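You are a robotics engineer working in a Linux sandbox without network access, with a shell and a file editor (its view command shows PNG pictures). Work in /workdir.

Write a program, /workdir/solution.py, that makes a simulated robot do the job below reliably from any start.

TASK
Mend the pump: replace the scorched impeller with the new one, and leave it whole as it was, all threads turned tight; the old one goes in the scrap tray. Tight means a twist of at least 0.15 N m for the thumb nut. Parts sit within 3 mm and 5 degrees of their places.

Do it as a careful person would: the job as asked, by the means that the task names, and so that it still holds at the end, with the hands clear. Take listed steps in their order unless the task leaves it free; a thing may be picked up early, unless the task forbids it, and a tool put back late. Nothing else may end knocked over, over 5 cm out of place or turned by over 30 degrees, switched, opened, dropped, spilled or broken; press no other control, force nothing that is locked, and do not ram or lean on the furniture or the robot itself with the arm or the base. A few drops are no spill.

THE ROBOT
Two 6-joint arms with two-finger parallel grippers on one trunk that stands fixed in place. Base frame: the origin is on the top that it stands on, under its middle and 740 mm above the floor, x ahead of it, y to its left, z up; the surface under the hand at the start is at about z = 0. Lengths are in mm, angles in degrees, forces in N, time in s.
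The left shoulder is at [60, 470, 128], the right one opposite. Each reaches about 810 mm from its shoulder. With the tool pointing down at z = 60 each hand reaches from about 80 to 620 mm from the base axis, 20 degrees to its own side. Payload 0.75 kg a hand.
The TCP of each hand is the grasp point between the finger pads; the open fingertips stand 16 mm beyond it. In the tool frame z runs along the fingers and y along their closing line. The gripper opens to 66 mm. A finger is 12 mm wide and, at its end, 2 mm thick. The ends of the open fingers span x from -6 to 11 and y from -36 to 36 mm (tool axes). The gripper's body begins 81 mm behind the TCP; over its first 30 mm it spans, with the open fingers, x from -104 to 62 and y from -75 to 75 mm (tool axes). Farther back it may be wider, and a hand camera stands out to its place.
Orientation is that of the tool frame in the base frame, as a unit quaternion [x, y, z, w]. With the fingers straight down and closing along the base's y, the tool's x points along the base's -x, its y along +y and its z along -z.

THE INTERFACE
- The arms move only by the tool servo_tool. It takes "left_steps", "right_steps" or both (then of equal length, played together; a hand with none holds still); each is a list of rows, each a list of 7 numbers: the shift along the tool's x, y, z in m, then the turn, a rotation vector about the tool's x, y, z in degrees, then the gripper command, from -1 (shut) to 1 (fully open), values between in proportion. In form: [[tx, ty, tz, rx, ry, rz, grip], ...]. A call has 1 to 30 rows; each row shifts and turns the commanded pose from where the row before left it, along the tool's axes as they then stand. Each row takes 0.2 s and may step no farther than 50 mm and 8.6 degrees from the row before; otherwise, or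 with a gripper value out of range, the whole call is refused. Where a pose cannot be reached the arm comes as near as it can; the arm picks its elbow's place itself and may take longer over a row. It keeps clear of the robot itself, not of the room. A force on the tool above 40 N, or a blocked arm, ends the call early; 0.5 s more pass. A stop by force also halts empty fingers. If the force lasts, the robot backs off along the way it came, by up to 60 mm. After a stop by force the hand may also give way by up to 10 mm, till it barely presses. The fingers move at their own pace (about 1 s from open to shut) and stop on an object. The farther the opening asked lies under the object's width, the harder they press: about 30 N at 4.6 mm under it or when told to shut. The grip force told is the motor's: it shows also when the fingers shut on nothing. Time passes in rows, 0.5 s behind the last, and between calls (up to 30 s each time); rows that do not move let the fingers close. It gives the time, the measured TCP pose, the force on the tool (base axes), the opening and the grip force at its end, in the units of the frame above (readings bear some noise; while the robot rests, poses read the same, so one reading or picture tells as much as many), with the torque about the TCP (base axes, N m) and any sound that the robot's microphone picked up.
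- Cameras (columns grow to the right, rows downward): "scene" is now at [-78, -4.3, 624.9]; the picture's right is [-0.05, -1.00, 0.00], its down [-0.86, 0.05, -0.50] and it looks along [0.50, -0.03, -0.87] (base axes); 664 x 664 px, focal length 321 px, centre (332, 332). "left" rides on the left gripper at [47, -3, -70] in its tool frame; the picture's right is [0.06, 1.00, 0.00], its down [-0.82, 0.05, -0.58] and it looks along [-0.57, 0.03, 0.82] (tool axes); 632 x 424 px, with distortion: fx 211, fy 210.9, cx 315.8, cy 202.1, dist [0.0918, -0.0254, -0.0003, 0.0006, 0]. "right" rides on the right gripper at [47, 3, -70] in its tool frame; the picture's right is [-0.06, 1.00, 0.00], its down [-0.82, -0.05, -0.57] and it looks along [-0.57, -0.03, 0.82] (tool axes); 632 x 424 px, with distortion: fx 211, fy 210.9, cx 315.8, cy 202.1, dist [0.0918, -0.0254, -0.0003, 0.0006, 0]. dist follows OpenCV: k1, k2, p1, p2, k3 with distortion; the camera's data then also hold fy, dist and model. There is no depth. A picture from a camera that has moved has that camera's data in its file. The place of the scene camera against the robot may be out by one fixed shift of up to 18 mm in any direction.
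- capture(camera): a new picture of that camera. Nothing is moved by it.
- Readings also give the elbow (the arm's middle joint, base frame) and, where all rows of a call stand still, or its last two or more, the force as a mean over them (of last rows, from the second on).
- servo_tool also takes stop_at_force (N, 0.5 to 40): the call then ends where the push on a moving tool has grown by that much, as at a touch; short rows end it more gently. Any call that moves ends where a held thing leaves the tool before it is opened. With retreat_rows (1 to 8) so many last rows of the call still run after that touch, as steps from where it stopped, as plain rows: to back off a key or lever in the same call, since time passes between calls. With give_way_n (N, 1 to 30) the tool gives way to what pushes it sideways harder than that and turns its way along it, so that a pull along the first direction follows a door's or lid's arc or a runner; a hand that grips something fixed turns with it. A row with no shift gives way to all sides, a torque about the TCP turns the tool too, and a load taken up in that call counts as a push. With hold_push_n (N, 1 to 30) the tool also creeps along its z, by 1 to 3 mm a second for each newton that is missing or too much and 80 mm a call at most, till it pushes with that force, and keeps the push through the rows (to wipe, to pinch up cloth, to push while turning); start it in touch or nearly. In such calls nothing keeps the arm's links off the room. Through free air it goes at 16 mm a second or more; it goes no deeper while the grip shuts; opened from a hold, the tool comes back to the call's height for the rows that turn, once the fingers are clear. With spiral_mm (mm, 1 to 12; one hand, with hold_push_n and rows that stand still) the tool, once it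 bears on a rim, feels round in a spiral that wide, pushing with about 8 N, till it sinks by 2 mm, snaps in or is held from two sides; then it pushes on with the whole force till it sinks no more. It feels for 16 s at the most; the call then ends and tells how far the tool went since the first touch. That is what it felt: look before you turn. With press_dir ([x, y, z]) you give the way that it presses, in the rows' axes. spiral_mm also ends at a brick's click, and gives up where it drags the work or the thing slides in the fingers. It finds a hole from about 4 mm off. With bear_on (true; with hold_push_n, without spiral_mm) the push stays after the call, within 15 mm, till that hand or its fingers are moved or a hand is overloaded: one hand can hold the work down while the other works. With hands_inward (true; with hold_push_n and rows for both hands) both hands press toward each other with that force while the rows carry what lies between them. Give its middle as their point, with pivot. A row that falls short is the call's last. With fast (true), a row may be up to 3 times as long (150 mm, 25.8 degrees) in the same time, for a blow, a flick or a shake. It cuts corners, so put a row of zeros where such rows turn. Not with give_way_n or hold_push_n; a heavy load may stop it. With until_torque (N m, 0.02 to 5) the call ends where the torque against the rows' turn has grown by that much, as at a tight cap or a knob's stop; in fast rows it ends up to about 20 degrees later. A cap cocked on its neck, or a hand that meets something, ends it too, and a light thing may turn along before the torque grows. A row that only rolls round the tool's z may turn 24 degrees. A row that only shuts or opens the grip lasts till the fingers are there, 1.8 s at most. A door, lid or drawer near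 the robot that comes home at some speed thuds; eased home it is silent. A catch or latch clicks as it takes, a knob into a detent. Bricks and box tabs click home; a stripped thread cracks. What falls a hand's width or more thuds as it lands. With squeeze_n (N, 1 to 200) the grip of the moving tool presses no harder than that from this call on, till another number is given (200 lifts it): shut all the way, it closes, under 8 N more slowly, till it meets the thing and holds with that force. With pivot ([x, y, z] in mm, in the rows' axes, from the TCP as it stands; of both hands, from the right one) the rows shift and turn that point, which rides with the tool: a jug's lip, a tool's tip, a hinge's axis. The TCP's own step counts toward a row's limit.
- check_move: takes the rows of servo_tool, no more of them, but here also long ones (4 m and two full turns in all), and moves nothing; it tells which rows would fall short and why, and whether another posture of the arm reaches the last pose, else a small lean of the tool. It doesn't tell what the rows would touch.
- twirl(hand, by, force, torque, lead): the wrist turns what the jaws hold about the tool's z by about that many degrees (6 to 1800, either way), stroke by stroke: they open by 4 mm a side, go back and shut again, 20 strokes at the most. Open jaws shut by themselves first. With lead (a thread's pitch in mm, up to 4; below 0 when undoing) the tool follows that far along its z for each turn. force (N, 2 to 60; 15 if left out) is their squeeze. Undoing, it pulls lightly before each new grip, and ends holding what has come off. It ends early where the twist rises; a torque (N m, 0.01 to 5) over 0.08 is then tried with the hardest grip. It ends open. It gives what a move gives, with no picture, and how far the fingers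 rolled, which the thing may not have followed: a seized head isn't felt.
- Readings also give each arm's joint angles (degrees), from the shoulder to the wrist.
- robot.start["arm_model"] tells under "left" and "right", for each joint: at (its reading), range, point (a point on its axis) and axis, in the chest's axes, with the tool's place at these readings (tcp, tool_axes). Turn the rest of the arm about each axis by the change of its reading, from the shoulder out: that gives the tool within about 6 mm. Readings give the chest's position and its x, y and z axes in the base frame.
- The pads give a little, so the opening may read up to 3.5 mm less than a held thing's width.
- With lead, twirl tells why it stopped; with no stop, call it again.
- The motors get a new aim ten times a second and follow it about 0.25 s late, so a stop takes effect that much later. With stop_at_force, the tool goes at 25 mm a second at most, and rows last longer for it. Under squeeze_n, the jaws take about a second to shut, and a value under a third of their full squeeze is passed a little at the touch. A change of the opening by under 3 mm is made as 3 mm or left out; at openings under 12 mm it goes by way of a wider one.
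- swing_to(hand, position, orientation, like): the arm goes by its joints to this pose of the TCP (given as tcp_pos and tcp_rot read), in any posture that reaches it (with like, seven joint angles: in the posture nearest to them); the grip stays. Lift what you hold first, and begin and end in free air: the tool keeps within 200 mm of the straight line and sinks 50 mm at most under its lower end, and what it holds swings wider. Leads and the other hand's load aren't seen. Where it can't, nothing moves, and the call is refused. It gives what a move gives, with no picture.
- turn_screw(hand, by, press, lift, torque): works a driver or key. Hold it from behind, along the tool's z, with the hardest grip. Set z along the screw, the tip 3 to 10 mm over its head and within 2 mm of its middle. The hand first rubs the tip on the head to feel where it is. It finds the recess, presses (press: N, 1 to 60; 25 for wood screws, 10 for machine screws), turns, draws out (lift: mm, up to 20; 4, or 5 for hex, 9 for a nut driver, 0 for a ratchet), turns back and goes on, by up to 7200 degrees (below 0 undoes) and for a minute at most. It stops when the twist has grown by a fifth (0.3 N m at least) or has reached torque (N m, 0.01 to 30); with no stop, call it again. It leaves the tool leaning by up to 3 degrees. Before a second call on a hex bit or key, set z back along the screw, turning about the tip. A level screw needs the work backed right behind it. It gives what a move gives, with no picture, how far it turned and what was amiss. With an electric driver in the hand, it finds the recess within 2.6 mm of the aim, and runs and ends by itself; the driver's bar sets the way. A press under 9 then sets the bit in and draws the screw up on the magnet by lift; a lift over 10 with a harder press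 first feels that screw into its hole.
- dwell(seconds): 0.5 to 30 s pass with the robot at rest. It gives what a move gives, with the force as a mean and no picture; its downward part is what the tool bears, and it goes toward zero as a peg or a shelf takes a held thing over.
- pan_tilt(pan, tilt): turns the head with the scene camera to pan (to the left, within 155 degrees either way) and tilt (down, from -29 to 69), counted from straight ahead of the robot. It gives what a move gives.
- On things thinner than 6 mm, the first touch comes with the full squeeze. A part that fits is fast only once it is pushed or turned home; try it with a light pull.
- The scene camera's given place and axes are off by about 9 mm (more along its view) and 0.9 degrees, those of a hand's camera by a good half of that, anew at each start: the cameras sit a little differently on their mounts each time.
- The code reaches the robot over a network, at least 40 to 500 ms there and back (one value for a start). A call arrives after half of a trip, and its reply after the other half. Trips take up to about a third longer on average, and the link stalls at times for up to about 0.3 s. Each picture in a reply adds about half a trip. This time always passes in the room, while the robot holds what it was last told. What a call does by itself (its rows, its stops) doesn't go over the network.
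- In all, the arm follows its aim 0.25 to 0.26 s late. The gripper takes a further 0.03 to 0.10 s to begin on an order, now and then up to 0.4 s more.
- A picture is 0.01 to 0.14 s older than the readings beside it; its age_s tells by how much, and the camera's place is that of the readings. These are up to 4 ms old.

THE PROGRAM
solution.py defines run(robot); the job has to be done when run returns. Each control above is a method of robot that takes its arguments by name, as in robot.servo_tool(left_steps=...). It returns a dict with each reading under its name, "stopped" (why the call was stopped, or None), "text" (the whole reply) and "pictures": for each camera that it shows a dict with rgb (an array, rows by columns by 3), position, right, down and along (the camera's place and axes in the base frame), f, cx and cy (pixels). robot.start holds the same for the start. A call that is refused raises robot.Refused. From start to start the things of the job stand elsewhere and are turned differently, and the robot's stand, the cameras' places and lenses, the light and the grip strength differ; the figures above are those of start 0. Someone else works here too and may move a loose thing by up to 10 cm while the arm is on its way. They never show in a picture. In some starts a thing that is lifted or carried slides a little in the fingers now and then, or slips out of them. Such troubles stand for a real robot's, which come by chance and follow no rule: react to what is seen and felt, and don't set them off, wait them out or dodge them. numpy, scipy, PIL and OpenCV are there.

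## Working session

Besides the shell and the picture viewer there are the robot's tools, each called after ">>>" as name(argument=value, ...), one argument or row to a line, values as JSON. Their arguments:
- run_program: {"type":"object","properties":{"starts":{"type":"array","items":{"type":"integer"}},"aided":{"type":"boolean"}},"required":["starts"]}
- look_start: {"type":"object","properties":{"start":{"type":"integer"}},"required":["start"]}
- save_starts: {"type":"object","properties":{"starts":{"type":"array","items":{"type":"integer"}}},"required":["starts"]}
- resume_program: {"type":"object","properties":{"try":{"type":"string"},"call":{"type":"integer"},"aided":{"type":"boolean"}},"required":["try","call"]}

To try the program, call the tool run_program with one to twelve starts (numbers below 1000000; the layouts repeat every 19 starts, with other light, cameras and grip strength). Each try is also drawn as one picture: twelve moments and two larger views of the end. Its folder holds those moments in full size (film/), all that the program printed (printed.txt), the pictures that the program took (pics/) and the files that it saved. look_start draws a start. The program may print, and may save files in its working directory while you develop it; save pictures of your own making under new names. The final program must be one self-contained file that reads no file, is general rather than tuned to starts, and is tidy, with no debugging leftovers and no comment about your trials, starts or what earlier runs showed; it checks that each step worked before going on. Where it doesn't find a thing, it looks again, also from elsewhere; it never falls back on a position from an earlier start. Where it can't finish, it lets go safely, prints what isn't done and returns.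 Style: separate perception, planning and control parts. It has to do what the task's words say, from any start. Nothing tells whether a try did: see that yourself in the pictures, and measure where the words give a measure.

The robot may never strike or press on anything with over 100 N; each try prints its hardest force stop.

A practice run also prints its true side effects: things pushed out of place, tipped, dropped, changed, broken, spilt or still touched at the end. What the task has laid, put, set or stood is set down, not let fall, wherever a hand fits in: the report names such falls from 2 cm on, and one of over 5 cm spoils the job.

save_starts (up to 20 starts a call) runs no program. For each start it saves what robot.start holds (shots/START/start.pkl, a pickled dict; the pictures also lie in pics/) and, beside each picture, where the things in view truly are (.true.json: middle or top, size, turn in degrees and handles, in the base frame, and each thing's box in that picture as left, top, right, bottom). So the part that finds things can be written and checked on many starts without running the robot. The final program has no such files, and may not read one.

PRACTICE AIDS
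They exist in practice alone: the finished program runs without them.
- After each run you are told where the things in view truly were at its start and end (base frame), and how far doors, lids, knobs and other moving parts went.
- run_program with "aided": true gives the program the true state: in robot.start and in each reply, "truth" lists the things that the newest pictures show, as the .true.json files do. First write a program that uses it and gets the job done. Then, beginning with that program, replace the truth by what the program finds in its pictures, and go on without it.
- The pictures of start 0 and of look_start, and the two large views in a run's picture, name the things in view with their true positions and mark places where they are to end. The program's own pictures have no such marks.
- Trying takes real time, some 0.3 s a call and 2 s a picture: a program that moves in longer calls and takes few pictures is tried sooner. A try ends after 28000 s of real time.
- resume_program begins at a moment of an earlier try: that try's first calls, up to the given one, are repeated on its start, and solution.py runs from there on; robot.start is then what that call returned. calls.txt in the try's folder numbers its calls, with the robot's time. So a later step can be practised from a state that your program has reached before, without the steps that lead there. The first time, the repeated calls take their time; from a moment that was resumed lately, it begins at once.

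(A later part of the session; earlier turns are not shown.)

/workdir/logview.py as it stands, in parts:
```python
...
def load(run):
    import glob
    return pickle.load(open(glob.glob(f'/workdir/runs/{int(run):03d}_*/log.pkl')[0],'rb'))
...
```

View /workdir/v/a.png

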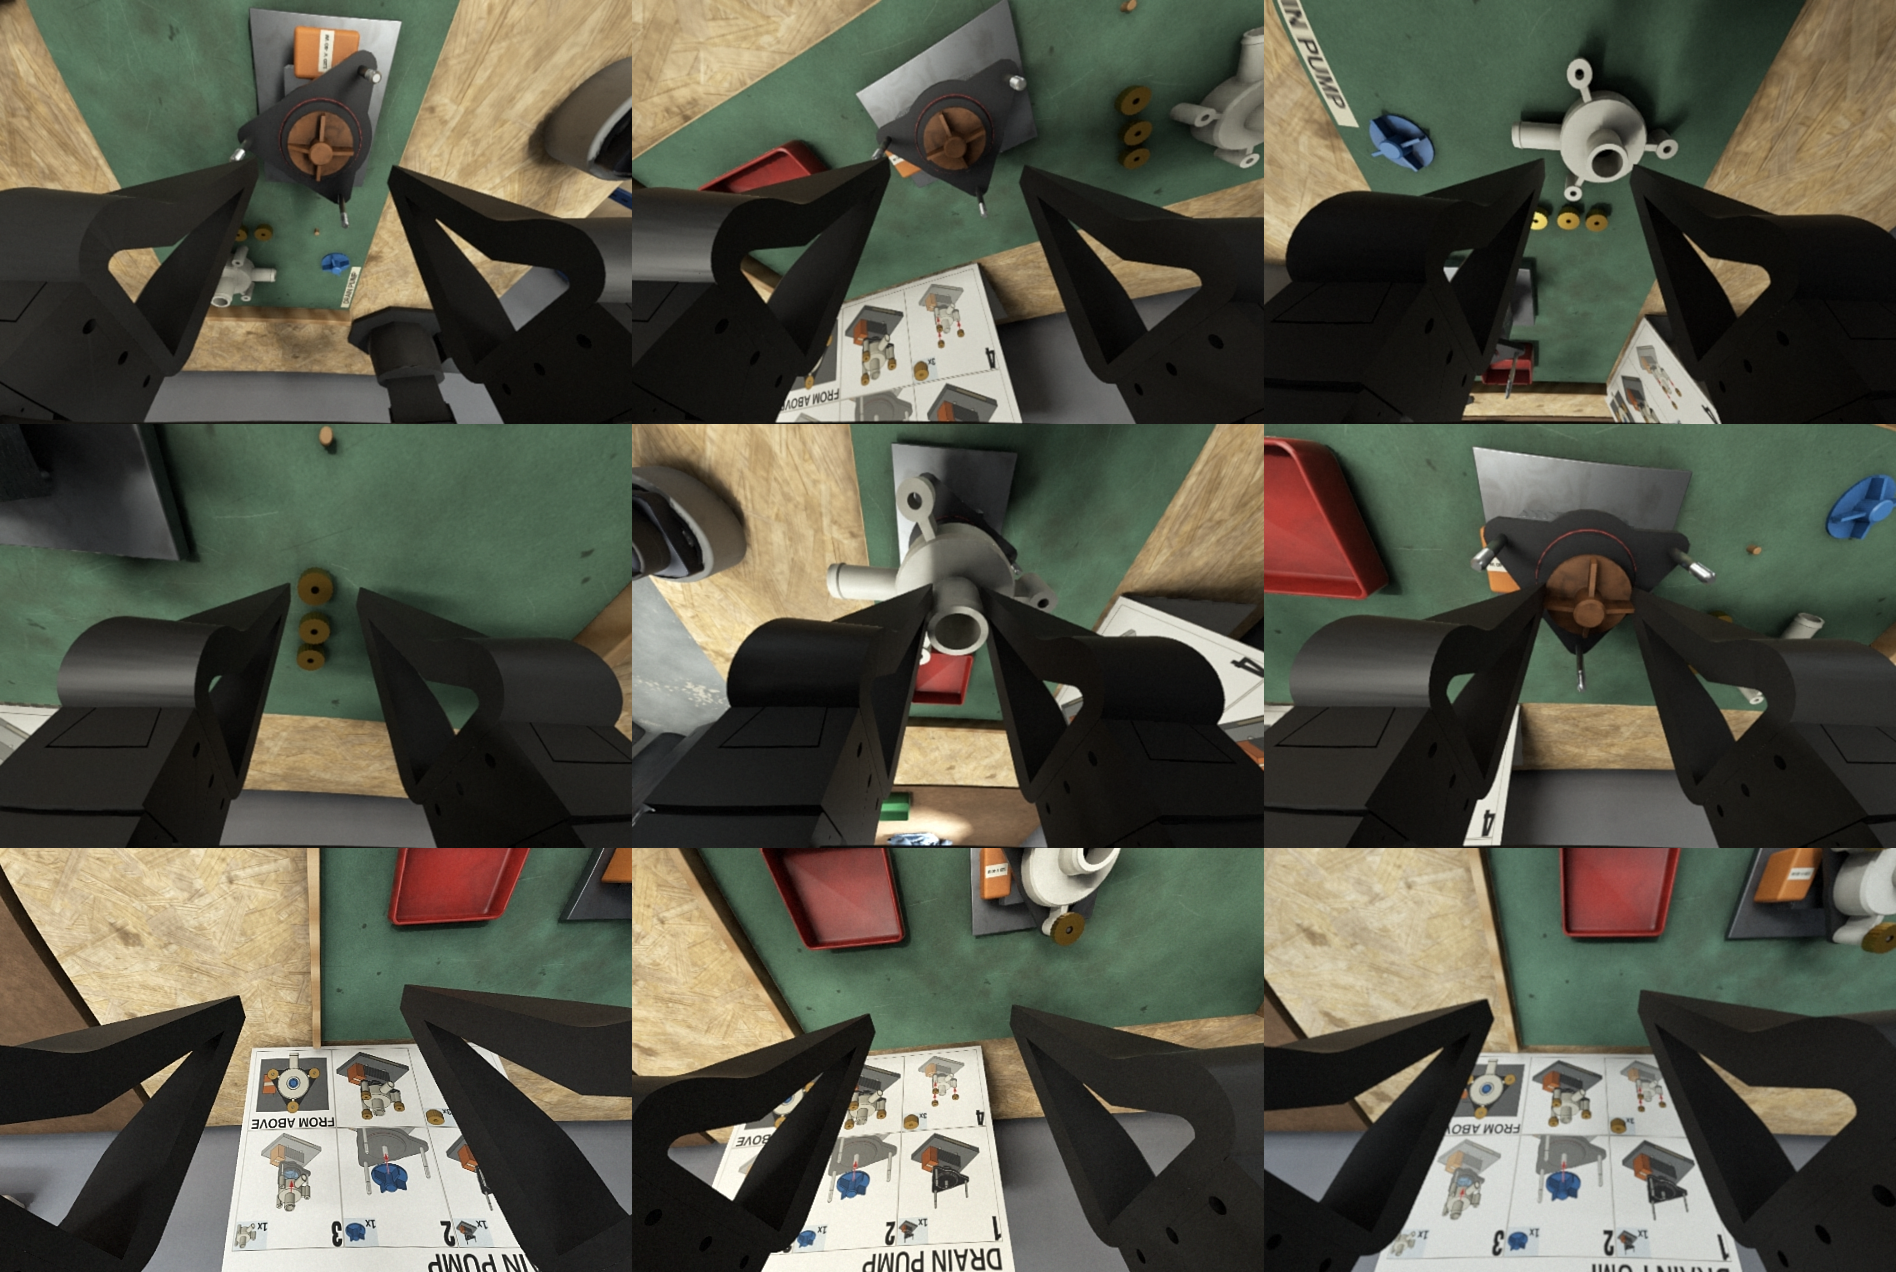

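```bash
cd /workdir; for d in runs/018*; do echo $d; cat $d/printed.txt | sed 's/np.float64//g' | cut -c1-230 | tail -12; done; tail -22 runs/017_start0/printed.txt | cut -c1-250; python -c "
import pickle;print(pickle.load(open('G9.pkl','rb')))"; cat fit9.py | head -60
```

```text
runs/018_start1
undo [(-0.05, (0.5), (1.8)), (-0.07, (1.0), (3.3)), (-0.17, (1.1), (5.2)), (-0.14, (0.8), (7.5)), (-0.12, (0.8), (9.5)), (-0.08, (0.9), (11.4)), (-0.06, (1.0), (13.3)), (-0.02, (0.8), (15.4))] [-80.0, -90.0]
(-0.05, (1.0), (47.3)) [-48.0, -90.0]
(0.04, (-0.3), (24.6)) [-71.0, -90.0]
[(0.06, (-0.3), (21.5)), (0.06, (-0.2), (18.5)), (0.06, (-0.4), (15.7)), (0.12, (-0.6), (12.9))] [-82.0, -90.0] 32.9
[(0.09, (-0.5), (9.8)), (0.15, (-0.7), (7.0)), (0.18, (-0.9), (4.2)), (0.21, (-0.8), (1.1))] [-94.0, -90.0] 32.9
[(0.29, (-1.2), (-1.5)), (0.27, (-1.1), (-4.6)), (0.34, (-1.3), (-7.4)), (0.34, (-1.3), (-10.4))] [-104.0, -90.0] 32.7
[(0.37, (-1.8), (-12.9)), (0.42, (-2.0), (-15.8)), (0.45, (-2.0), (-18.8)), (0.44, (-1.9), (-21.8))] [-112.0, -90.0] 33.2
[(0.41, (-1.9), (-24.8)), (0.42, (-1.8), (-27.9)), (0.33, (-1.4), (-31.3)), (0.16, (-1.1), (-34.6))] [-113.0, -90.0] 33.3
[(0.14, (-0.8), (-38.0)), (0.09, (-0.7), (-41.0)), (0.13, (-1.0), (-43.7)), (0.21, (-1.5), (-46.3))] [-113.0, -90.0] 32.9
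[(0.27, (-1.4), (-49.4)), (0.29, (-1.7), (-52.1)), (0.09, (-0.8), (-55.9)), (0.18, (-1.5), (-58.3))] [-114.0, -90.0] 32.9
[(-0.14, (-0.3), (-62.5)), (-0.07, (-0.5), (-65.3)), (-0.07, (-0.6), (-68.2)), (0.04, (-0.8), (-71.0))] [-113.0, -90.0] 33.1
[-113.0, -90.0]
runs/018_start2
undo [(-0.05, (0.4), (1.6)), (-0.07, (0.7), (3.3)), (-0.15, (1.1), (4.9)), (-0.08, (0.8), (7.2)), (-0.08, (1.0), (9.0)), (-0.11, (0.5), (11.5)), (-0.09, (0.6), (13.4)), (-0.06, (0.4), (15.6))] [-79.0, -90.0]
(-0.06, (0.7), (47.3)) [-47.0, -90.0]
(0.08, (-0.5), (24.5)) [-70.0, -90.0]
[(0.07, (-0.5), (21.5)), (0.11, (-0.4), (18.4)), (0.08, (-0.7), (15.7)), (0.09, (-0.5), (12.5))] [-82.0, -90.0] 31.9
[(0.15, (-0.9), (9.9)), (0.17, (-1.0), (7.0)), (0.2, (-1.2), (4.2)), (0.2, (-1.0), (1.0))] [-94.0, -90.0] 32.2
[(0.27, (-1.5), (-1.5)), (0.28, (-1.4), (-4.6)), (0.31, (-1.6), (-7.4)), (0.3, (-1.4), (-10.7))] [-103.0, -90.0] 32.1
[(0.35, (-1.9), (-13.1)), (0.38, (-1.9), (-16.1)), (0.43, (-2.1), (-19.0)), (0.4, (-2.0), (-22.1))] [-110.0, -90.0] 31.9
[(0.38, (-1.9), (-25.2)), (0.31, (-1.8), (-28.3)), (0.33, (-1.5), (-31.6)), (0.14, (-1.1), (-34.9))] [-111.0, -90.0] 31.6
[(0.1, (-0.8), (-38.2)), (0.18, (-1.2), (-40.9)), (0.19, (-1.5), (-43.5)), (0.27, (-1.7), (-46.4))] [-112.0, -90.0] 32.1
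[(0.32, (-1.7), (-49.3)), (0.17, (-1.4), (-52.7)), (0.23, (-1.5), (-55.5)), (0.46, (-2.6), (-57.4))] [-113.0, -90.0] 32.1
[(0.19, (-1.6), (-61.5)), (0.23, (-1.7), (-64.3)), (-0.04, (-0.9), (-68.1)), (0.06, (-1.1), (-70.9))] [-115.0, -90.0] 32.1
[-115.0, -90.0]
runs/018_start3
undo [(-0.07, (0.5), (1.7)), (-0.09, (0.8), (3.4)), (-0.16, (0.9), (5.3)), (-0.14, (1.0), (7.2)), (-0.15, (0.8), (9.4)), (-0.11, (0.8), (11.4)), (-0.08, (0.8), (13.4)), (-0.07, (0.6), (15.6))] [-79.0, -90.0]
(-0.04, (0.8), (47.4)) [-47.0, -90.0]
(0.04, (-0.6), (24.8)) [-70.0, -90.0]
[(0.06, (-0.4), (21.6)), (0.08, (-0.4), (18.6)), (0.06, (-0.5), (15.7)), (0.08, (-0.8), (13.0))] [-82.0, -90.0] 32.8
[(0.1, (-0.7), (9.9)), (0.14, (-0.5), (6.7)), (0.16, (-1.0), (4.2)), (0.22, (-1.2), (1.4))] [-94.0, -90.0] 32.9
[(0.26, (-1.0), (-1.8)), (0.31, (-1.8), (-4.0)), (0.35, (-1.7), (-7.1)), (0.37, (-1.4), (-10.3))] [-104.0, -90.0] 33.1
[(0.37, (-1.9), (-12.9)), (0.43, (-2.0), (-15.8)), (0.44, (-2.3), (-18.5)), (0.44, (-2.2), (-21.6))] [-111.0, -90.0] 32.9
[(0.38, (-2.0), (-24.8)), (0.37, (-1.5), (-28.3)), (0.28, (-1.7), (-31.1)), (0.22, (-1.3), (-34.5))] [-112.0, -90.0] 32.7
[(0.18, (-1.2), (-37.6)), (0.15, (-0.7), (-41.1)), (0.21, (-1.2), (-43.6)), (0.31, (-1.4), (-46.4))] [-113.0, -90.0] 33.1
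[(0.27, (-1.9), (-48.9)), (0.29, (-1.7), (-52.1)), (0.11, (-0.9), (-55.9)), (0.18, (-1.4), (-58.4))] [-113.0, -90.0] 32.9
[(-0.13, (-0.3), (-62.5)), (-0.04, (-0.3), (-65.5)), (-0.02, (-0.8), (-68.0)), (0.07, (-1.0), (-70.8))] [-113.0, -90.0] 33.1
[-113.0, -90.0]
runs/018_start4
undo [(-0.12, (0.6), (1.1)), (-0.1, (0.7), (3.0)), (-0.13, (0.6), (5.0)), (-0.13, (0.8), (6.8)), (-0.08, (0.8), (8.8)), (-0.05, (0.6), (11.0)), (-0.08, (0.5), (13.1)), (-0.02, (0.8), (14.9))] [-78.0, -90.0]
(-0.03, (0.6), (47.1)) [-46.0, -90.0]
(0.03, (-0.4), (24.0)) [-69.0, -90.0]
[(0.03, (-0.6), (21.2)), (0.07, (-0.3), (18.0)), (0.1, (-0.7), (15.4)), (0.05, (-0.5), (12.2))] [-81.0, -90.0] 32.6
[(0.12, (-0.8), (9.5)), (0.17, (-0.7), (6.3)), (0.18, (-0.9), (3.5)), (0.14, (-1.1), (0.7))] [-92.0, -90.0] 33.3
[(0.28, (-1.1), (-2.2)), (0.28, (-1.1), (-5.2)), (0.34, (-1.3), (-8.0)), (0.34, (-1.7), (-10.7))] [-103.0, -90.0] 32.7
[(0.33, (-1.9), (-13.4)), (0.41, (-1.9), (-16.5)), (0.36, (-1.9), (-19.5)), (0.33, (-1.5), (-22.8))] [-107.0, -90.0] 32.9
[(0.25, (-1.3), (-26.0)), (0.18, (-1.0), (-29.3)), (0.14, (-0.6), (-32.7)), (0.16, (-1.0), (-35.3))] [-108.0, -90.0] 32.7
[(0.26, (-0.9), (-38.4)), (0.3, (-1.0), (-41.3)), (0.31, (-1.2), (-44.0)), (0.17, (-0.7), (-47.6))] [-109.0, -91.0] 32.9
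[(0.32, (-0.9), (-50.4)), (0.01, (0.1), (-54.4)), (0.04, (0.2), (-57.4)), (0.08, (-0.3), (-60.0))] [-110.0, -92.0] 32.6
[(0.1, (-0.4), (-62.9)), (0.15, (-0.7), (-65.6)), (0.15, (-0.4), (-68.9)), (0.39, (-1.7), (-70.6))] [-112.0, -94.0] 32.8
[-112.0, -94.0]
    [-0.04, -0.28, 0.02] -44.8 30.2
place True [ 0.44 -0.39  0.23 -0.13 -0.28  0.14]
(array([0.22, 0.26, 0.19]), 0.9305555555555556) [([271.0, 22.0, 113.0], -88.0), ([255.0, 65.0, 119.0], 17.0), ([277.0, 22.0, 98.0], -88.0), ([278.0, 22.0, 67.0], -88.0), ([611.0, -250.0, 133.0], -90.0)]
    [-0.06, 0.08, 0.02] 27.7 29.9
    [0.05, 0.06, 0.03] 3.6 30.3
    [0.02, 0.05, 0.04] -20.4 29.9
    [0.09, 0.11, 0.03] -44.1 30.1
place True [ 0.61  0.25  0.39 -0.09 -0.04 -0.05]
(array([ 0.35,  0.29, -0.13]), 0.9305555555555556) [([271.0, 22.0, 113.0], -88.0), ([255.0, 65.0, 119.0], -77.0), ([277.0, 22.0, 98.0], -88.0), ([278.0, 22.0, 67.0], -88.0), ([611.0, -250.0, 133.0], -90.0)]
    [0.06, -0.02, 0.05] 27.7 30.2
    [-0.09, 0.0, -0.01] 3.6 29.5
    [-0.14, -0.17, 0.01] -20.3 29.5
    [-0.25, -0.16, 0.02] -44.4 29.9
place True [ 0.15  0.34 -0.42 -0.03 -0.03  0.02]
(array([ 0.37,  0.25, -0.47]), 0.9305555555555556) [([271.0, 22.0, 113.0], -88.0), ([255.0, 65.0, 118.0], -176.0), ([277.0, 22.0, 98.0], -88.0), ([278.0, 22.0, 67.0], -88.0), ([611.0, -250.0, 133.0], -90.0)]
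    [0.16, -0.06, 0.02] 27.6 30.5
    [0.13, -0.19, 0.05] 3.5 29.7
    [0.13, -0.18, 0.02] -20.4 29.7
    [0.17, 0.06, 0.03] -44.3 29.9
place True [-0.19 -0.37  1.01 -0.11  0.03 -0.14]
(array([ 0.31,  0.26, -0.71]), 0.9166666666666666) [([271.0, 22.0, 113.0], -88.0), ([255.0, 65.0, 118.0], 89.0), ([277.0, 22.0, 98.0], -88.0), ([278.0, 22.0, 67.0], -88.0), ([611.0, -250.0, 133.0], -90.0)]
CP d call 679
({'bx0': np.float64(-54.52874277693381), 'bx1': np.float64(54.45948687430345), 'by': np.float64(69.33897755198016), 'bz': np.float64(24.428072271204837), 'rl': np.float64(8.898627099244663), 'rc': np.float64(35.92511604643728), 'rs': np.float64(2.436429255201599), 'zs': 119, 'rt': np.float64(1.4692313642085595), 'zr': np.float64(88.26097558977003), 'rr': np.float64(27.74064067342101), 'rd': np.float64(22.02704334684721), 'zd': np.float64(2.3806930453077215), 'rh': np.float64(6.305649938269873), 'yaw': np.float64(-0.0037737743043395073), 'w': np.float64(1.1961396372974047), 'rv': np.float64(21.440769141303566), 'zv': np.float64(11.75820171911367), 'slr': np.float64(7.559840300091615), 'slz': np.float64(111.21536218062924), 'slh': np.float64(3.0845728376615704), 'hr': np.float64(30.9975050806503), 'hz': np.float64(111.38146336415997), 'tr': np.float64(12.773629127440886), 'br': np.float64(12.984101516217226), 'tz': np.float64(141.23555233643063), 'ti': np.float64(9.83322333263162), 'oz': np.float64(97.74632867922864), 'nr': np.float64(11.369241475730183), 'nb': np.float64(4.319725932061207), 'nh': np.float64(2.696331283492027), 'iz': np.float64(89.63270026078062), 'or': np.float64(9.488830027127026)}, [array([[-4.26005345e-02,  9.99073259e-01,  6.14956676e-03,
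        -7.95229482e-01],
       [ 8.34299491e-01,  3.21868892e-02,  5.50371115e-01,
        -1.11216392e+02],
       [ 5.49663128e-01,  2.85766841e-02, -8.34897490e-01,
         2.57572736e+02],
       [ 0.00000000e+00,  0.00000000e+00,  0.00000000e+00,
         1.00000000e+00]]), array([[ 9.48620887e-01, -3.16249192e-01,  1.02401497e-02,
         3.46787995e+01],
       [-2.65760767e-01, -7.78776758e-01,  5.68223527e-01,
        -7.47720748e+01],
       [-1.71725441e-01, -5.41750136e-01, -8.22810527e-01,
         2.58645583e+02],
       [ 0.00000000e+00,  0.00000000e+00,  0.00000000e+00,
         1.00000000e+00]]), array([[ 9.44026292e-01, -3.29797194e-01,  6.94046765e-03,
         3.55698894e+01],
       [-2.74581607e-01, -7.73966711e-01,  5.70596593e-01,
        -6.00824887e+01],
       [-1.82809464e-01, -5.40563911e-01, -8.21201168e-01,
         2.36396489e+02],
       [ 0.00000000e+00,  0.00000000e+00,  0.00000000e+00,
         1.00000000e+00]]), array([[ 9.45668672e-01, -3.25114776e-01,  3.33840331e-03,
         3.62290794e+01],
       [-2.68927612e-01, -7.76382755e-01,  5.70006805e-01,
        -5.05645204e+01],
       [-1.82725756e-01, -5.39935367e-01, -8.21633189e-01,
         2.23939615e+02],
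       [ 0.00000000e+00,  0.00000000e+00,  0.00000000e+00,
         1.00000000e+00]]), array([[ 6.98448052e-01,  7.15626329e-01,  7.01971247e-03,
        -3.04170450e+01],
       [ 5.83188498e-01, -5.74819780e-01,  5.73997732e-01,
        -1.36349751e+02],
       [ 4.14802959e-01, -3.96813782e-01, -8.18826799e-01,
         2.22239342e+02],
       [ 0.00000000e+00,  0.00000000e+00,  0.00000000e+00,
         1.00000000e+00]]), array([[ 6.94080966e-01,  7.19796534e-01,  1.20234453e-02,
        -3.17583195e+01],
       [ 5.86808306e-01, -5.75360983e-01,  5.69750604e-01,
        -1.16914782e+02],
       [ 4.17022331e-01, -3.88397592e-01, -8.21729692e-01,
         1.96349901e+02],
       [ 0.00000000e+00,  0.00000000e+00,  0.00000000e+00,
         1.00000000e+00]]), array([[ 6.95773600e-01,  7.18240473e-01,  5.45163035e-03,
        -3.09149951e+01],
       [ 5.85075326e-01, -5.71143965e-01,  5.75744244e-01,
        -1.08297633e+02],
       [ 4.16636484e-01, -3.97398031e-01, -8.17611672e-01,
         1.82883203e+02],
       [ 0.00000000e+00,  0.00000000e+00,  0.00000000e+00,
         1.00000000e+00]]), array([[ 3.42562464e-01, -9.39464696e-01, -7.55268644e-03,
        -2.69993810e+01],
       [-7.75688379e-01, -2.87361063e-01,  5.61899597e-01,
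        -1.31385992e+02],
       [-5.30055183e-01, -1.86627180e-01, -8.27170961e-01,
         2.21531765e+02],
       [ 0.00000000e+00,  0.00000000e+00,  0.00000000e+00,
         1.00000000e+00]]), array([[ 3.58222532e-01, -9.33633055e-01,  2.43652624e-03,
        -3.03485070e+01],
       [-7.62740099e-01, -2.91146172e-01,  5.77461209e-01,
        -1.16283649e+02],
       [-5.38427487e-01, -2.08718052e-01, -8.16414488e-01,
         1.96239232e+02],
       [ 0.00000000e+00,  0.00000000e+00,  0.00000000e+00,
         1.00000000e+00]]), array([[ 3.60501764e-01, -9.32731467e-01,  7.10550376e-03,
        -3.06124129e+01],
       [-7.62858650e-01, -2.90445160e-01,  5.77657589e-01,
        -1.08299468e+02],
       [-5.36735651e-01, -2.13667075e-01, -8.16248260e-01,
         1.83019507e+02],
       [ 0.00000000e+00,  0.00000000e+00,  0.00000000e+00,
         1.00000000e+00]]), array([[-9.97769454e-01, -6.67230721e-02,  2.03683788e-03,
        -8.04995420e-01],
       [-5.32514234e-02,  8.13974252e-01,  5.78455014e-01,
        -1.10639507e+02],
       [-4.02542292e-02,  5.77056278e-01, -8.15711744e-01,
         2.45487874e+02],
       [ 0.00000000e+00,  0.00000000e+00,  0.00000000e+00,
         1.00000000e+00]]), array([[ 9.97083694e-01,  7.57344832e-02,  9.40187709e-03,
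         2.08347610e+00],
       [ 5.67421798e-02, -8.18085778e-01,  5.72290123e-01,
        -1.10521535e+02],
       [ 5.10336387e-02, -5.70087667e-01, -8.19997329e-01,
         2.47429071e+02],
       [ 0.00000000e+00,  0.00000000e+00,  0.00000000e+00,
         1.00000000e+00]]), array([[ 6.95656134e-02, -9.97573514e-01,  2.77670515e-03,
         3.84058100e+00],
       [-8.19054669e-01, -5.55272167e-02,  5.71022046e-01,
        -1.11044679e+02],
       [-5.69482286e-01, -4.19977722e-02, -8.20930029e-01,
         2.48365998e+02],
       [ 0.00000000e+00,  0.00000000e+00,  0.00000000e+00,
         1.00000000e+00]]), array([[-5.57966437e-02,  9.98423369e-01,  6.12457959e-03,
         4.38560856e+00],
       [ 8.17489756e-01,  4.21617128e-02,  5.74397849e-01,
        -1.08651625e+02],
       [ 5.73234012e-01,  3.70562532e-02, -8.18553359e-01,
         2.45425965e+02],
       [ 0.00000000e+00,  0.00000000e+00,  0.00000000e+00,
         1.00000000e+00]]), array([[-6.69765782e-02,  9.97726273e-01,  7.51147902e-03,
         2.98854410e+00],
       [ 8.19210971e-01,  5.06922946e-02,  5.71247474e-01,
        -9.77907597e+01],
       [ 5.69567839e-01,  4.44136871e-02, -8.20743505e-01,
         2.29275735e+02],
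       [ 0.00000000e+00,  0.00000000e+00,  0.00000000e+00,
         1.00000000e+00]]), array([[-6.85799070e-02,  9.97611778e-01,  8.21802220e-03,
         3.08198121e+00],
       [ 8.16660172e-01,  5.14053222e-02,  5.74824892e-01,
        -8.42194513e+01],
       [ 5.73029633e-01,  4.61327691e-02, -8.18235179e-01,
         2.07278237e+02],
       [ 0.00000000e+00,  0.00000000e+00,  0.00000000e+00,
         1.00000000e+00]]), array([[-9.97769032e-01, -6.67227843e-02,  2.24242414e-03,
         2.46474385e+00],
       [-5.28623771e-02,  8.10123987e-01,  5.83870443e-01,
        -9.16243670e+01],
       [-4.07741032e-02,  5.82449307e-01, -8.11843752e-01,
         2.18999292e+02],
       [ 0.00000000e+00,  0.00000000e+00,  0.00000000e+00,
         1.00000000e+00]]), array([[-5.55353160e-01,  8.31572816e-01,  8.33783282e-03,
         7.26896372e-01],
       [ 6.80913471e-01,  4.48935939e-01,  5.78630597e-01,
        -9.30483065e+01],
       [ 4.77430322e-01,  3.27021673e-01, -8.15547125e-01,
         2.21568578e+02],
       [ 0.00000000e+00,  0.00000000e+00,  0.00000000e+00,
         1.00000000e+00]]), array([[ 4.37476746e-01,  8.99153651e-01,  1.16965294e-02,
         3.37790437e+00],
       [ 7.33179225e-01, -3.64193687e-01,  5.74291897e-01,
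        -9.62712793e+01],
       [ 5.20636458e-01, -2.42663698e-01, -8.18567046e-01,
         2.26074343e+02],
       [ 0.00000000e+00,  0.00000000e+00,  0.00000000e+00,
         1.00000000e+00]]), array([[ 9.97960434e-01,  6.35734156e-02,  5.77867028e-03,
         4.41218070e+00],
       [ 4.90010976e-02, -8.20922328e-01,  5.68933585e-01,
        -9.38007550e+01],
       [ 4.09128907e-02, -5.67490046e-01, -8.22363170e-01,
         2.23128682e+02],
       [ 0.00000000e+00,  0.00000000e+00,  0.00000000e+00,
         1.00000000e+00]]), array([[ 5.57080597e-01, -8.30441189e-01,  5.35166225e-03,
         2.38521495e+00],
       [-6.83248070e-01, -4.54657709e-01,  5.71365420e-01,
        -9.53848192e+01],
       [-4.72052204e-01, -3.21953102e-01, -8.20678327e-01,
         2.24303753e+02],
       [ 0.00000000e+00,  0.00000000e+00,  0.00000000e+00,
         1.00000000e+00]]), array([[-4.42100385e-01, -8.96960760e-01, -2.94022743e-03,
         4.32143672e+00],
       [-7.32275630e-01,  3.59032309e-01,  5.78677979e-01,
        -9.39805579e+01],
       [-5.17995803e-01,  2.57986814e-01, -8.15550827e-01,
         2.19536958e+02],
       [ 0.00000000e+00,  0.00000000e+00,  0.00000000e+00,
         1.00000000e+00]]), array([[-6.63146315e-02,  9.97667510e-01,  1.61836345e-02,
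         2.20330022e+00],
       [ 8.16444175e-01,  4.49305025e-02,  5.75673657e-01,
        -9.53437718e+01],
       [ 5.73603765e-01,  5.13886205e-02, -8.17519376e-01,
         2.27853900e+02],
       [ 0.00000000e+00,  0.00000000e+00,  0.00000000e+00,
         1.00000000e+00]]), array([[-6.80963007e-02,  9.97603961e-01,  1.22160048e-02,
         2.60989243e+00],
       [ 8.16958520e-01,  4.87288772e-02,  5.74634033e-01,
        -8.73589266e+01],
       [ 5.72661916e-01,  4.91104212e-02, -8.18319312e-01,
         2.12768264e+02],
       [ 0.00000000e+00,  0.00000000e+00,  0.00000000e+00,
         1.00000000e+00]]), array([[-6.83954837e-02,  9.97637444e-01,  6.44890355e-03,
         2.64640863e+00],
       [ 8.14338185e-01,  5.20923481e-02,  5.78048188e-01,
        -7.56909360e+01],
       [ 5.76346579e-01,  4.47874739e-02, -8.15977146e-01,
         1.95563283e+02],
       [ 0.00000000e+00,  0.00000000e+00,  0.00000000e+00,
         1.00000000e+00]]), array([[-6.94686664e-02,  9.97574717e-01,  4.33466908e-03,
         3.09233009e+00],
       [ 8.19831270e-01,  5.46143018e-02,  5.69994707e-01,
        -6.59934053e+01],
       [ 5.68375573e-01,  4.31504694e-02, -8.21636930e-01,
         1.83440920e+02],
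       [ 0.00000000e+00,  0.00000000e+00,  0.00000000e+00,
         1.00000000e+00]]), array([[ 9.98328866e-01,  5.68951732e-02,  1.01200221e-02,
         2.88645221e+00],
       [ 4.04575462e-02, -8.13175057e-01,  5.80611328e-01,
        -1.10696374e+02],
       [ 4.12633315e-02, -5.79231617e-01, -8.14117971e-01,
         2.43547318e+02],
       [ 0.00000000e+00,  0.00000000e+00,  0.00000000e+00,
         1.00000000e+00]]), array([[-7.66383771e-01,  6.39976109e-01, -5.55562451e-02,
         5.38456330e+01],
       [ 5.13186307e-01,  6.61973724e-01,  5.46288022e-01,
        -1.30566739e+02],
       [ 3.86388057e-01,  3.90155570e-01, -8.35752894e-01,
         2.09335275e+02],
       [ 0.00000000e+00,  0.00000000e+00,  0.00000000e+00,
         1.00000000e+00]]), array([[-7.13072145e-01,  7.01087752e-01,  2.01975889e-03,
         3.19547923e+01],
       [ 5.70357364e-01,  5.78426933e-01,  5.83193588e-01,
        -1.17160335e+02],
       [ 4.07701599e-01,  4.17011087e-01, -8.12330696e-01,
         1.69076849e+02],
       [ 0.00000000e+00,  0.00000000e+00,  0.00000000e+00,
         1.00000000e+00]]), array([[-7.06187758e-01,  7.07969992e-01,  8.79440657e-03,
         3.14382832e+01],
       [ 5.80539029e-01,  5.71877859e-01,  5.79594816e-01,
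        -1.07987175e+02],
       [ 4.05306411e-01,  4.14408260e-01, -8.14857354e-01,
         1.58457241e+02],
       [ 0.00000000e+00,  0.00000000e+00,  0.00000000e+00,
         1.00000000e+00]]), array([[-7.23426675e-01,  6.89976280e-01, -2.42194039e-02,
         3.67399491e+01],
       [ 5.50943411e-01,  5.98083670e-01,  5.82028592e-01,
        -1.38326940e+02],
       [ 4.16071153e-01,  4.07711488e-01, -8.12807565e-01,
         2.15970637e+02],
       [ 0.00000000e+00,  0.00000000e+00,  0.00000000e+00,
         1.00000000e+00]]), array([[-7.07146223e-01,  7.07055799e-01, -4.03929394e-03,
         3.11419568e+01],
       [ 5.71444156e-01,  5.74862951e-01,  5.85648499e-01,
        -1.16544574e+02],
       [ 4.16408208e-01,  4.11830893e-01, -8.10555069e-01,
         1.81474039e+02],
       [ 0.00000000e+00,  0.00000000e+00,  0.00000000e+00,
         1.00000000e+00]]), array([[-7.05491854e-01,  7.08716543e-01,  1.45091293e-03,
         3.12228296e+01],
       [ 5.76534200e-01,  5.72717908e-01,  5.82754248e-01,
        -1.07075158e+02],
       [ 4.12176613e-01,  4.11964876e-01, -8.12647144e-01,
         1.70108845e+02],
       [ 0.00000000e+00,  0.00000000e+00,  0.00000000e+00,
         1.00000000e+00]]), array([[-7.29292664e-01,  6.84190916e-01,  3.87299319e-03,
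         3.76208561e+01],
       [ 5.67627013e-01,  6.01865020e-01,  5.61745558e-01,
        -1.38792806e+02],
       [ 3.82010189e-01,  4.11875330e-01, -8.27300990e-01,
         2.14852326e+02],
       [ 0.00000000e+00,  0.00000000e+00,  0.00000000e+00,
         1.00000000e+00]]), array([[-6.96640305e-01,  7.17253385e-01, -1.54876205e-02,
         3.94591685e+01],
       [ 5.77370684e-01,  5.73330147e-01,  5.81322317e-01,
        -1.21987180e+02],
       [ 4.25834920e-01,  3.96030459e-01, -8.13525966e-01,
         1.78219395e+02],
       [ 0.00000000e+00,  0.00000000e+00,  0.00000000e+00,
         1.00000000e+00]]), array([[-6.97259390e-01,  7.16733201e-01, -1.10842700e-02,
         3.66617781e+01],
       [ 5.76795926e-01,  5.70171082e-01,  5.84988373e-01,
        -1.13155352e+02],
       [ 4.25600520e-01,  4.01495275e-01, -8.10965931e-01,
         1.65035318e+02],
       [ 0.00000000e+00,  0.00000000e+00,  0.00000000e+00,
         1.00000000e+00]]), array([[-7.83274740e-01,  6.21482133e-01, -1.55125855e-02,
         4.12939175e+01],
       [ 4.74402516e-01,  6.13659551e-01,  6.31161000e-01,
        -1.41414853e+02],
       [ 4.01774730e-01,  4.87013258e-01, -7.75496713e-01,
         2.14757125e+02],
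       [ 0.00000000e+00,  0.00000000e+00,  0.00000000e+00,
         1.00000000e+00]]), array([[-7.70862011e-01,  6.37001460e-01, -9.49110974e-04,
         3.45993241e+01],
       [ 5.18752202e-01,  6.28626969e-01,  5.79417196e-01,
        -1.07111212e+02],
       [ 3.69686236e-01,  4.46158351e-01, -8.15030559e-01,
         1.90772408e+02],
       [ 0.00000000e+00,  0.00000000e+00,  0.00000000e+00,
         1.00000000e+00]]), array([[-7.78068140e-01,  6.28179865e-01, -1.61333350e-04,
         3.63726230e+01],
       [ 5.15402747e-01,  6.38528366e-01,  5.71525620e-01,
        -9.73872010e+01],
       [ 3.59123903e-01,  4.44602724e-01, -8.20584207e-01,
         1.79172027e+02],
       [ 0.00000000e+00,  0.00000000e+00,  0.00000000e+00,
         1.00000000e+00]])])
from dev import *
from models import *
import pickle,glob
from fit7 import motor,impeller
def housing(G):
    s=Shape()
    for p in STUDS:
        s.cylinder(p[:2],G['slr'],85,G['slz'],'ts',n=20);s.ring([*p[:2],G['slz']],G['slh'],n=12)
    s.cylinder([0,0],G['hr'],85,G['hz'],'ts',n=60)
    s.cylinder([0,0],G['tr'],111,136,'s');s.cylinder([0,0],G['br'],136,G['tz'],'t',n=36);s.ring([0,0,G['tz']],G['ti'],n=30)
    F=make(rot([0,-np.pi/2,0]),[0,0,G['oz']]);s.cylinder([0,0],G['or'],26,62,'s',F,m=14);s.cylinder([0,0],10,62,68,'',F)
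    return s
def nut(G):
    s=Shape();s.cylinder([0,0],G['nr'],G['nb'],14,'tbs',n=36,m=3);s.cylinder([0,0],7,0,3.5);s.ring([0,0,14],G['nh'],n=12);return s
def build(G,arg):
    nuts,h,imp=arg;s=motor(G)
    if h: s.join(housing(G))
    if imp: s.join(impeller(G),at(0,0,G['iz']))
    for i in nuts: s.join(nut(G),at(*STUDS[i][:2],111))
    return s
G=pickle.load(open('G7.pkl','rb'))[0]
G.update(slr=7.4,slz=111,slh=3.15,hr=31.1,hz=111.2,tr=12.6,br=13.05,tz=141.1,ti=9.72,oz=97.7,nr=11.3,nb=3.5,nh=2.7,iz=89);G['or']=9.47
sets=[]
def add(L,idx,arg,y=20.2):
    for i in idx:
        l=L[i];v=View(l['pic']);mask_fingers(v,inv(l['mount']),l['gap']);sets.append(([(v,arg)],inv(l['E']@l['read']@l['mount'])@at(279.3,y,0)))
add(load(13),[3,4,5,6],((0,1,2),1,0));L=load(14);add(L,[6,7,8],((0,2),1,0));add(L,[28,29,30],((2,),1,0));add(L,range(50,56),((),1,0));add(L,range(64,70),((),0,1))
add(load(16),[3,4,5,6],((),0,1));add(load(17),[48],((),1,0))
for s,y in ((1,-80),(2,-130),(3,-130),(4,20)): add(pickle.load(open(f'runs/018_start{s}/log.pkl','rb')),[3,4,5],((0,1,2),1,0),y)
groups=[g for g,T in sets];poses=[T for g,T in sets]
G,poses=bundle(build,G,[k for k in G if k not in('zs','yaw')],groups,poses,[0,0,100],rounds=((4,3),(3,2),(2,2),(2,1.5),(2,1.5),(1.5,1.5),(1.5,1.5)),priors=[(T,[3,3,3,1,1,1]) for T in poses])
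pickle.dump((G,poses),open('G9.pkl','wb'))
mont([draw(groups[i][0][0],[(build(G,groups[i][0][1]),poses[i])],2.3,[195,20,435,260]) for i in (1,6,11,14,26,30)],'v/a.png',3)
```

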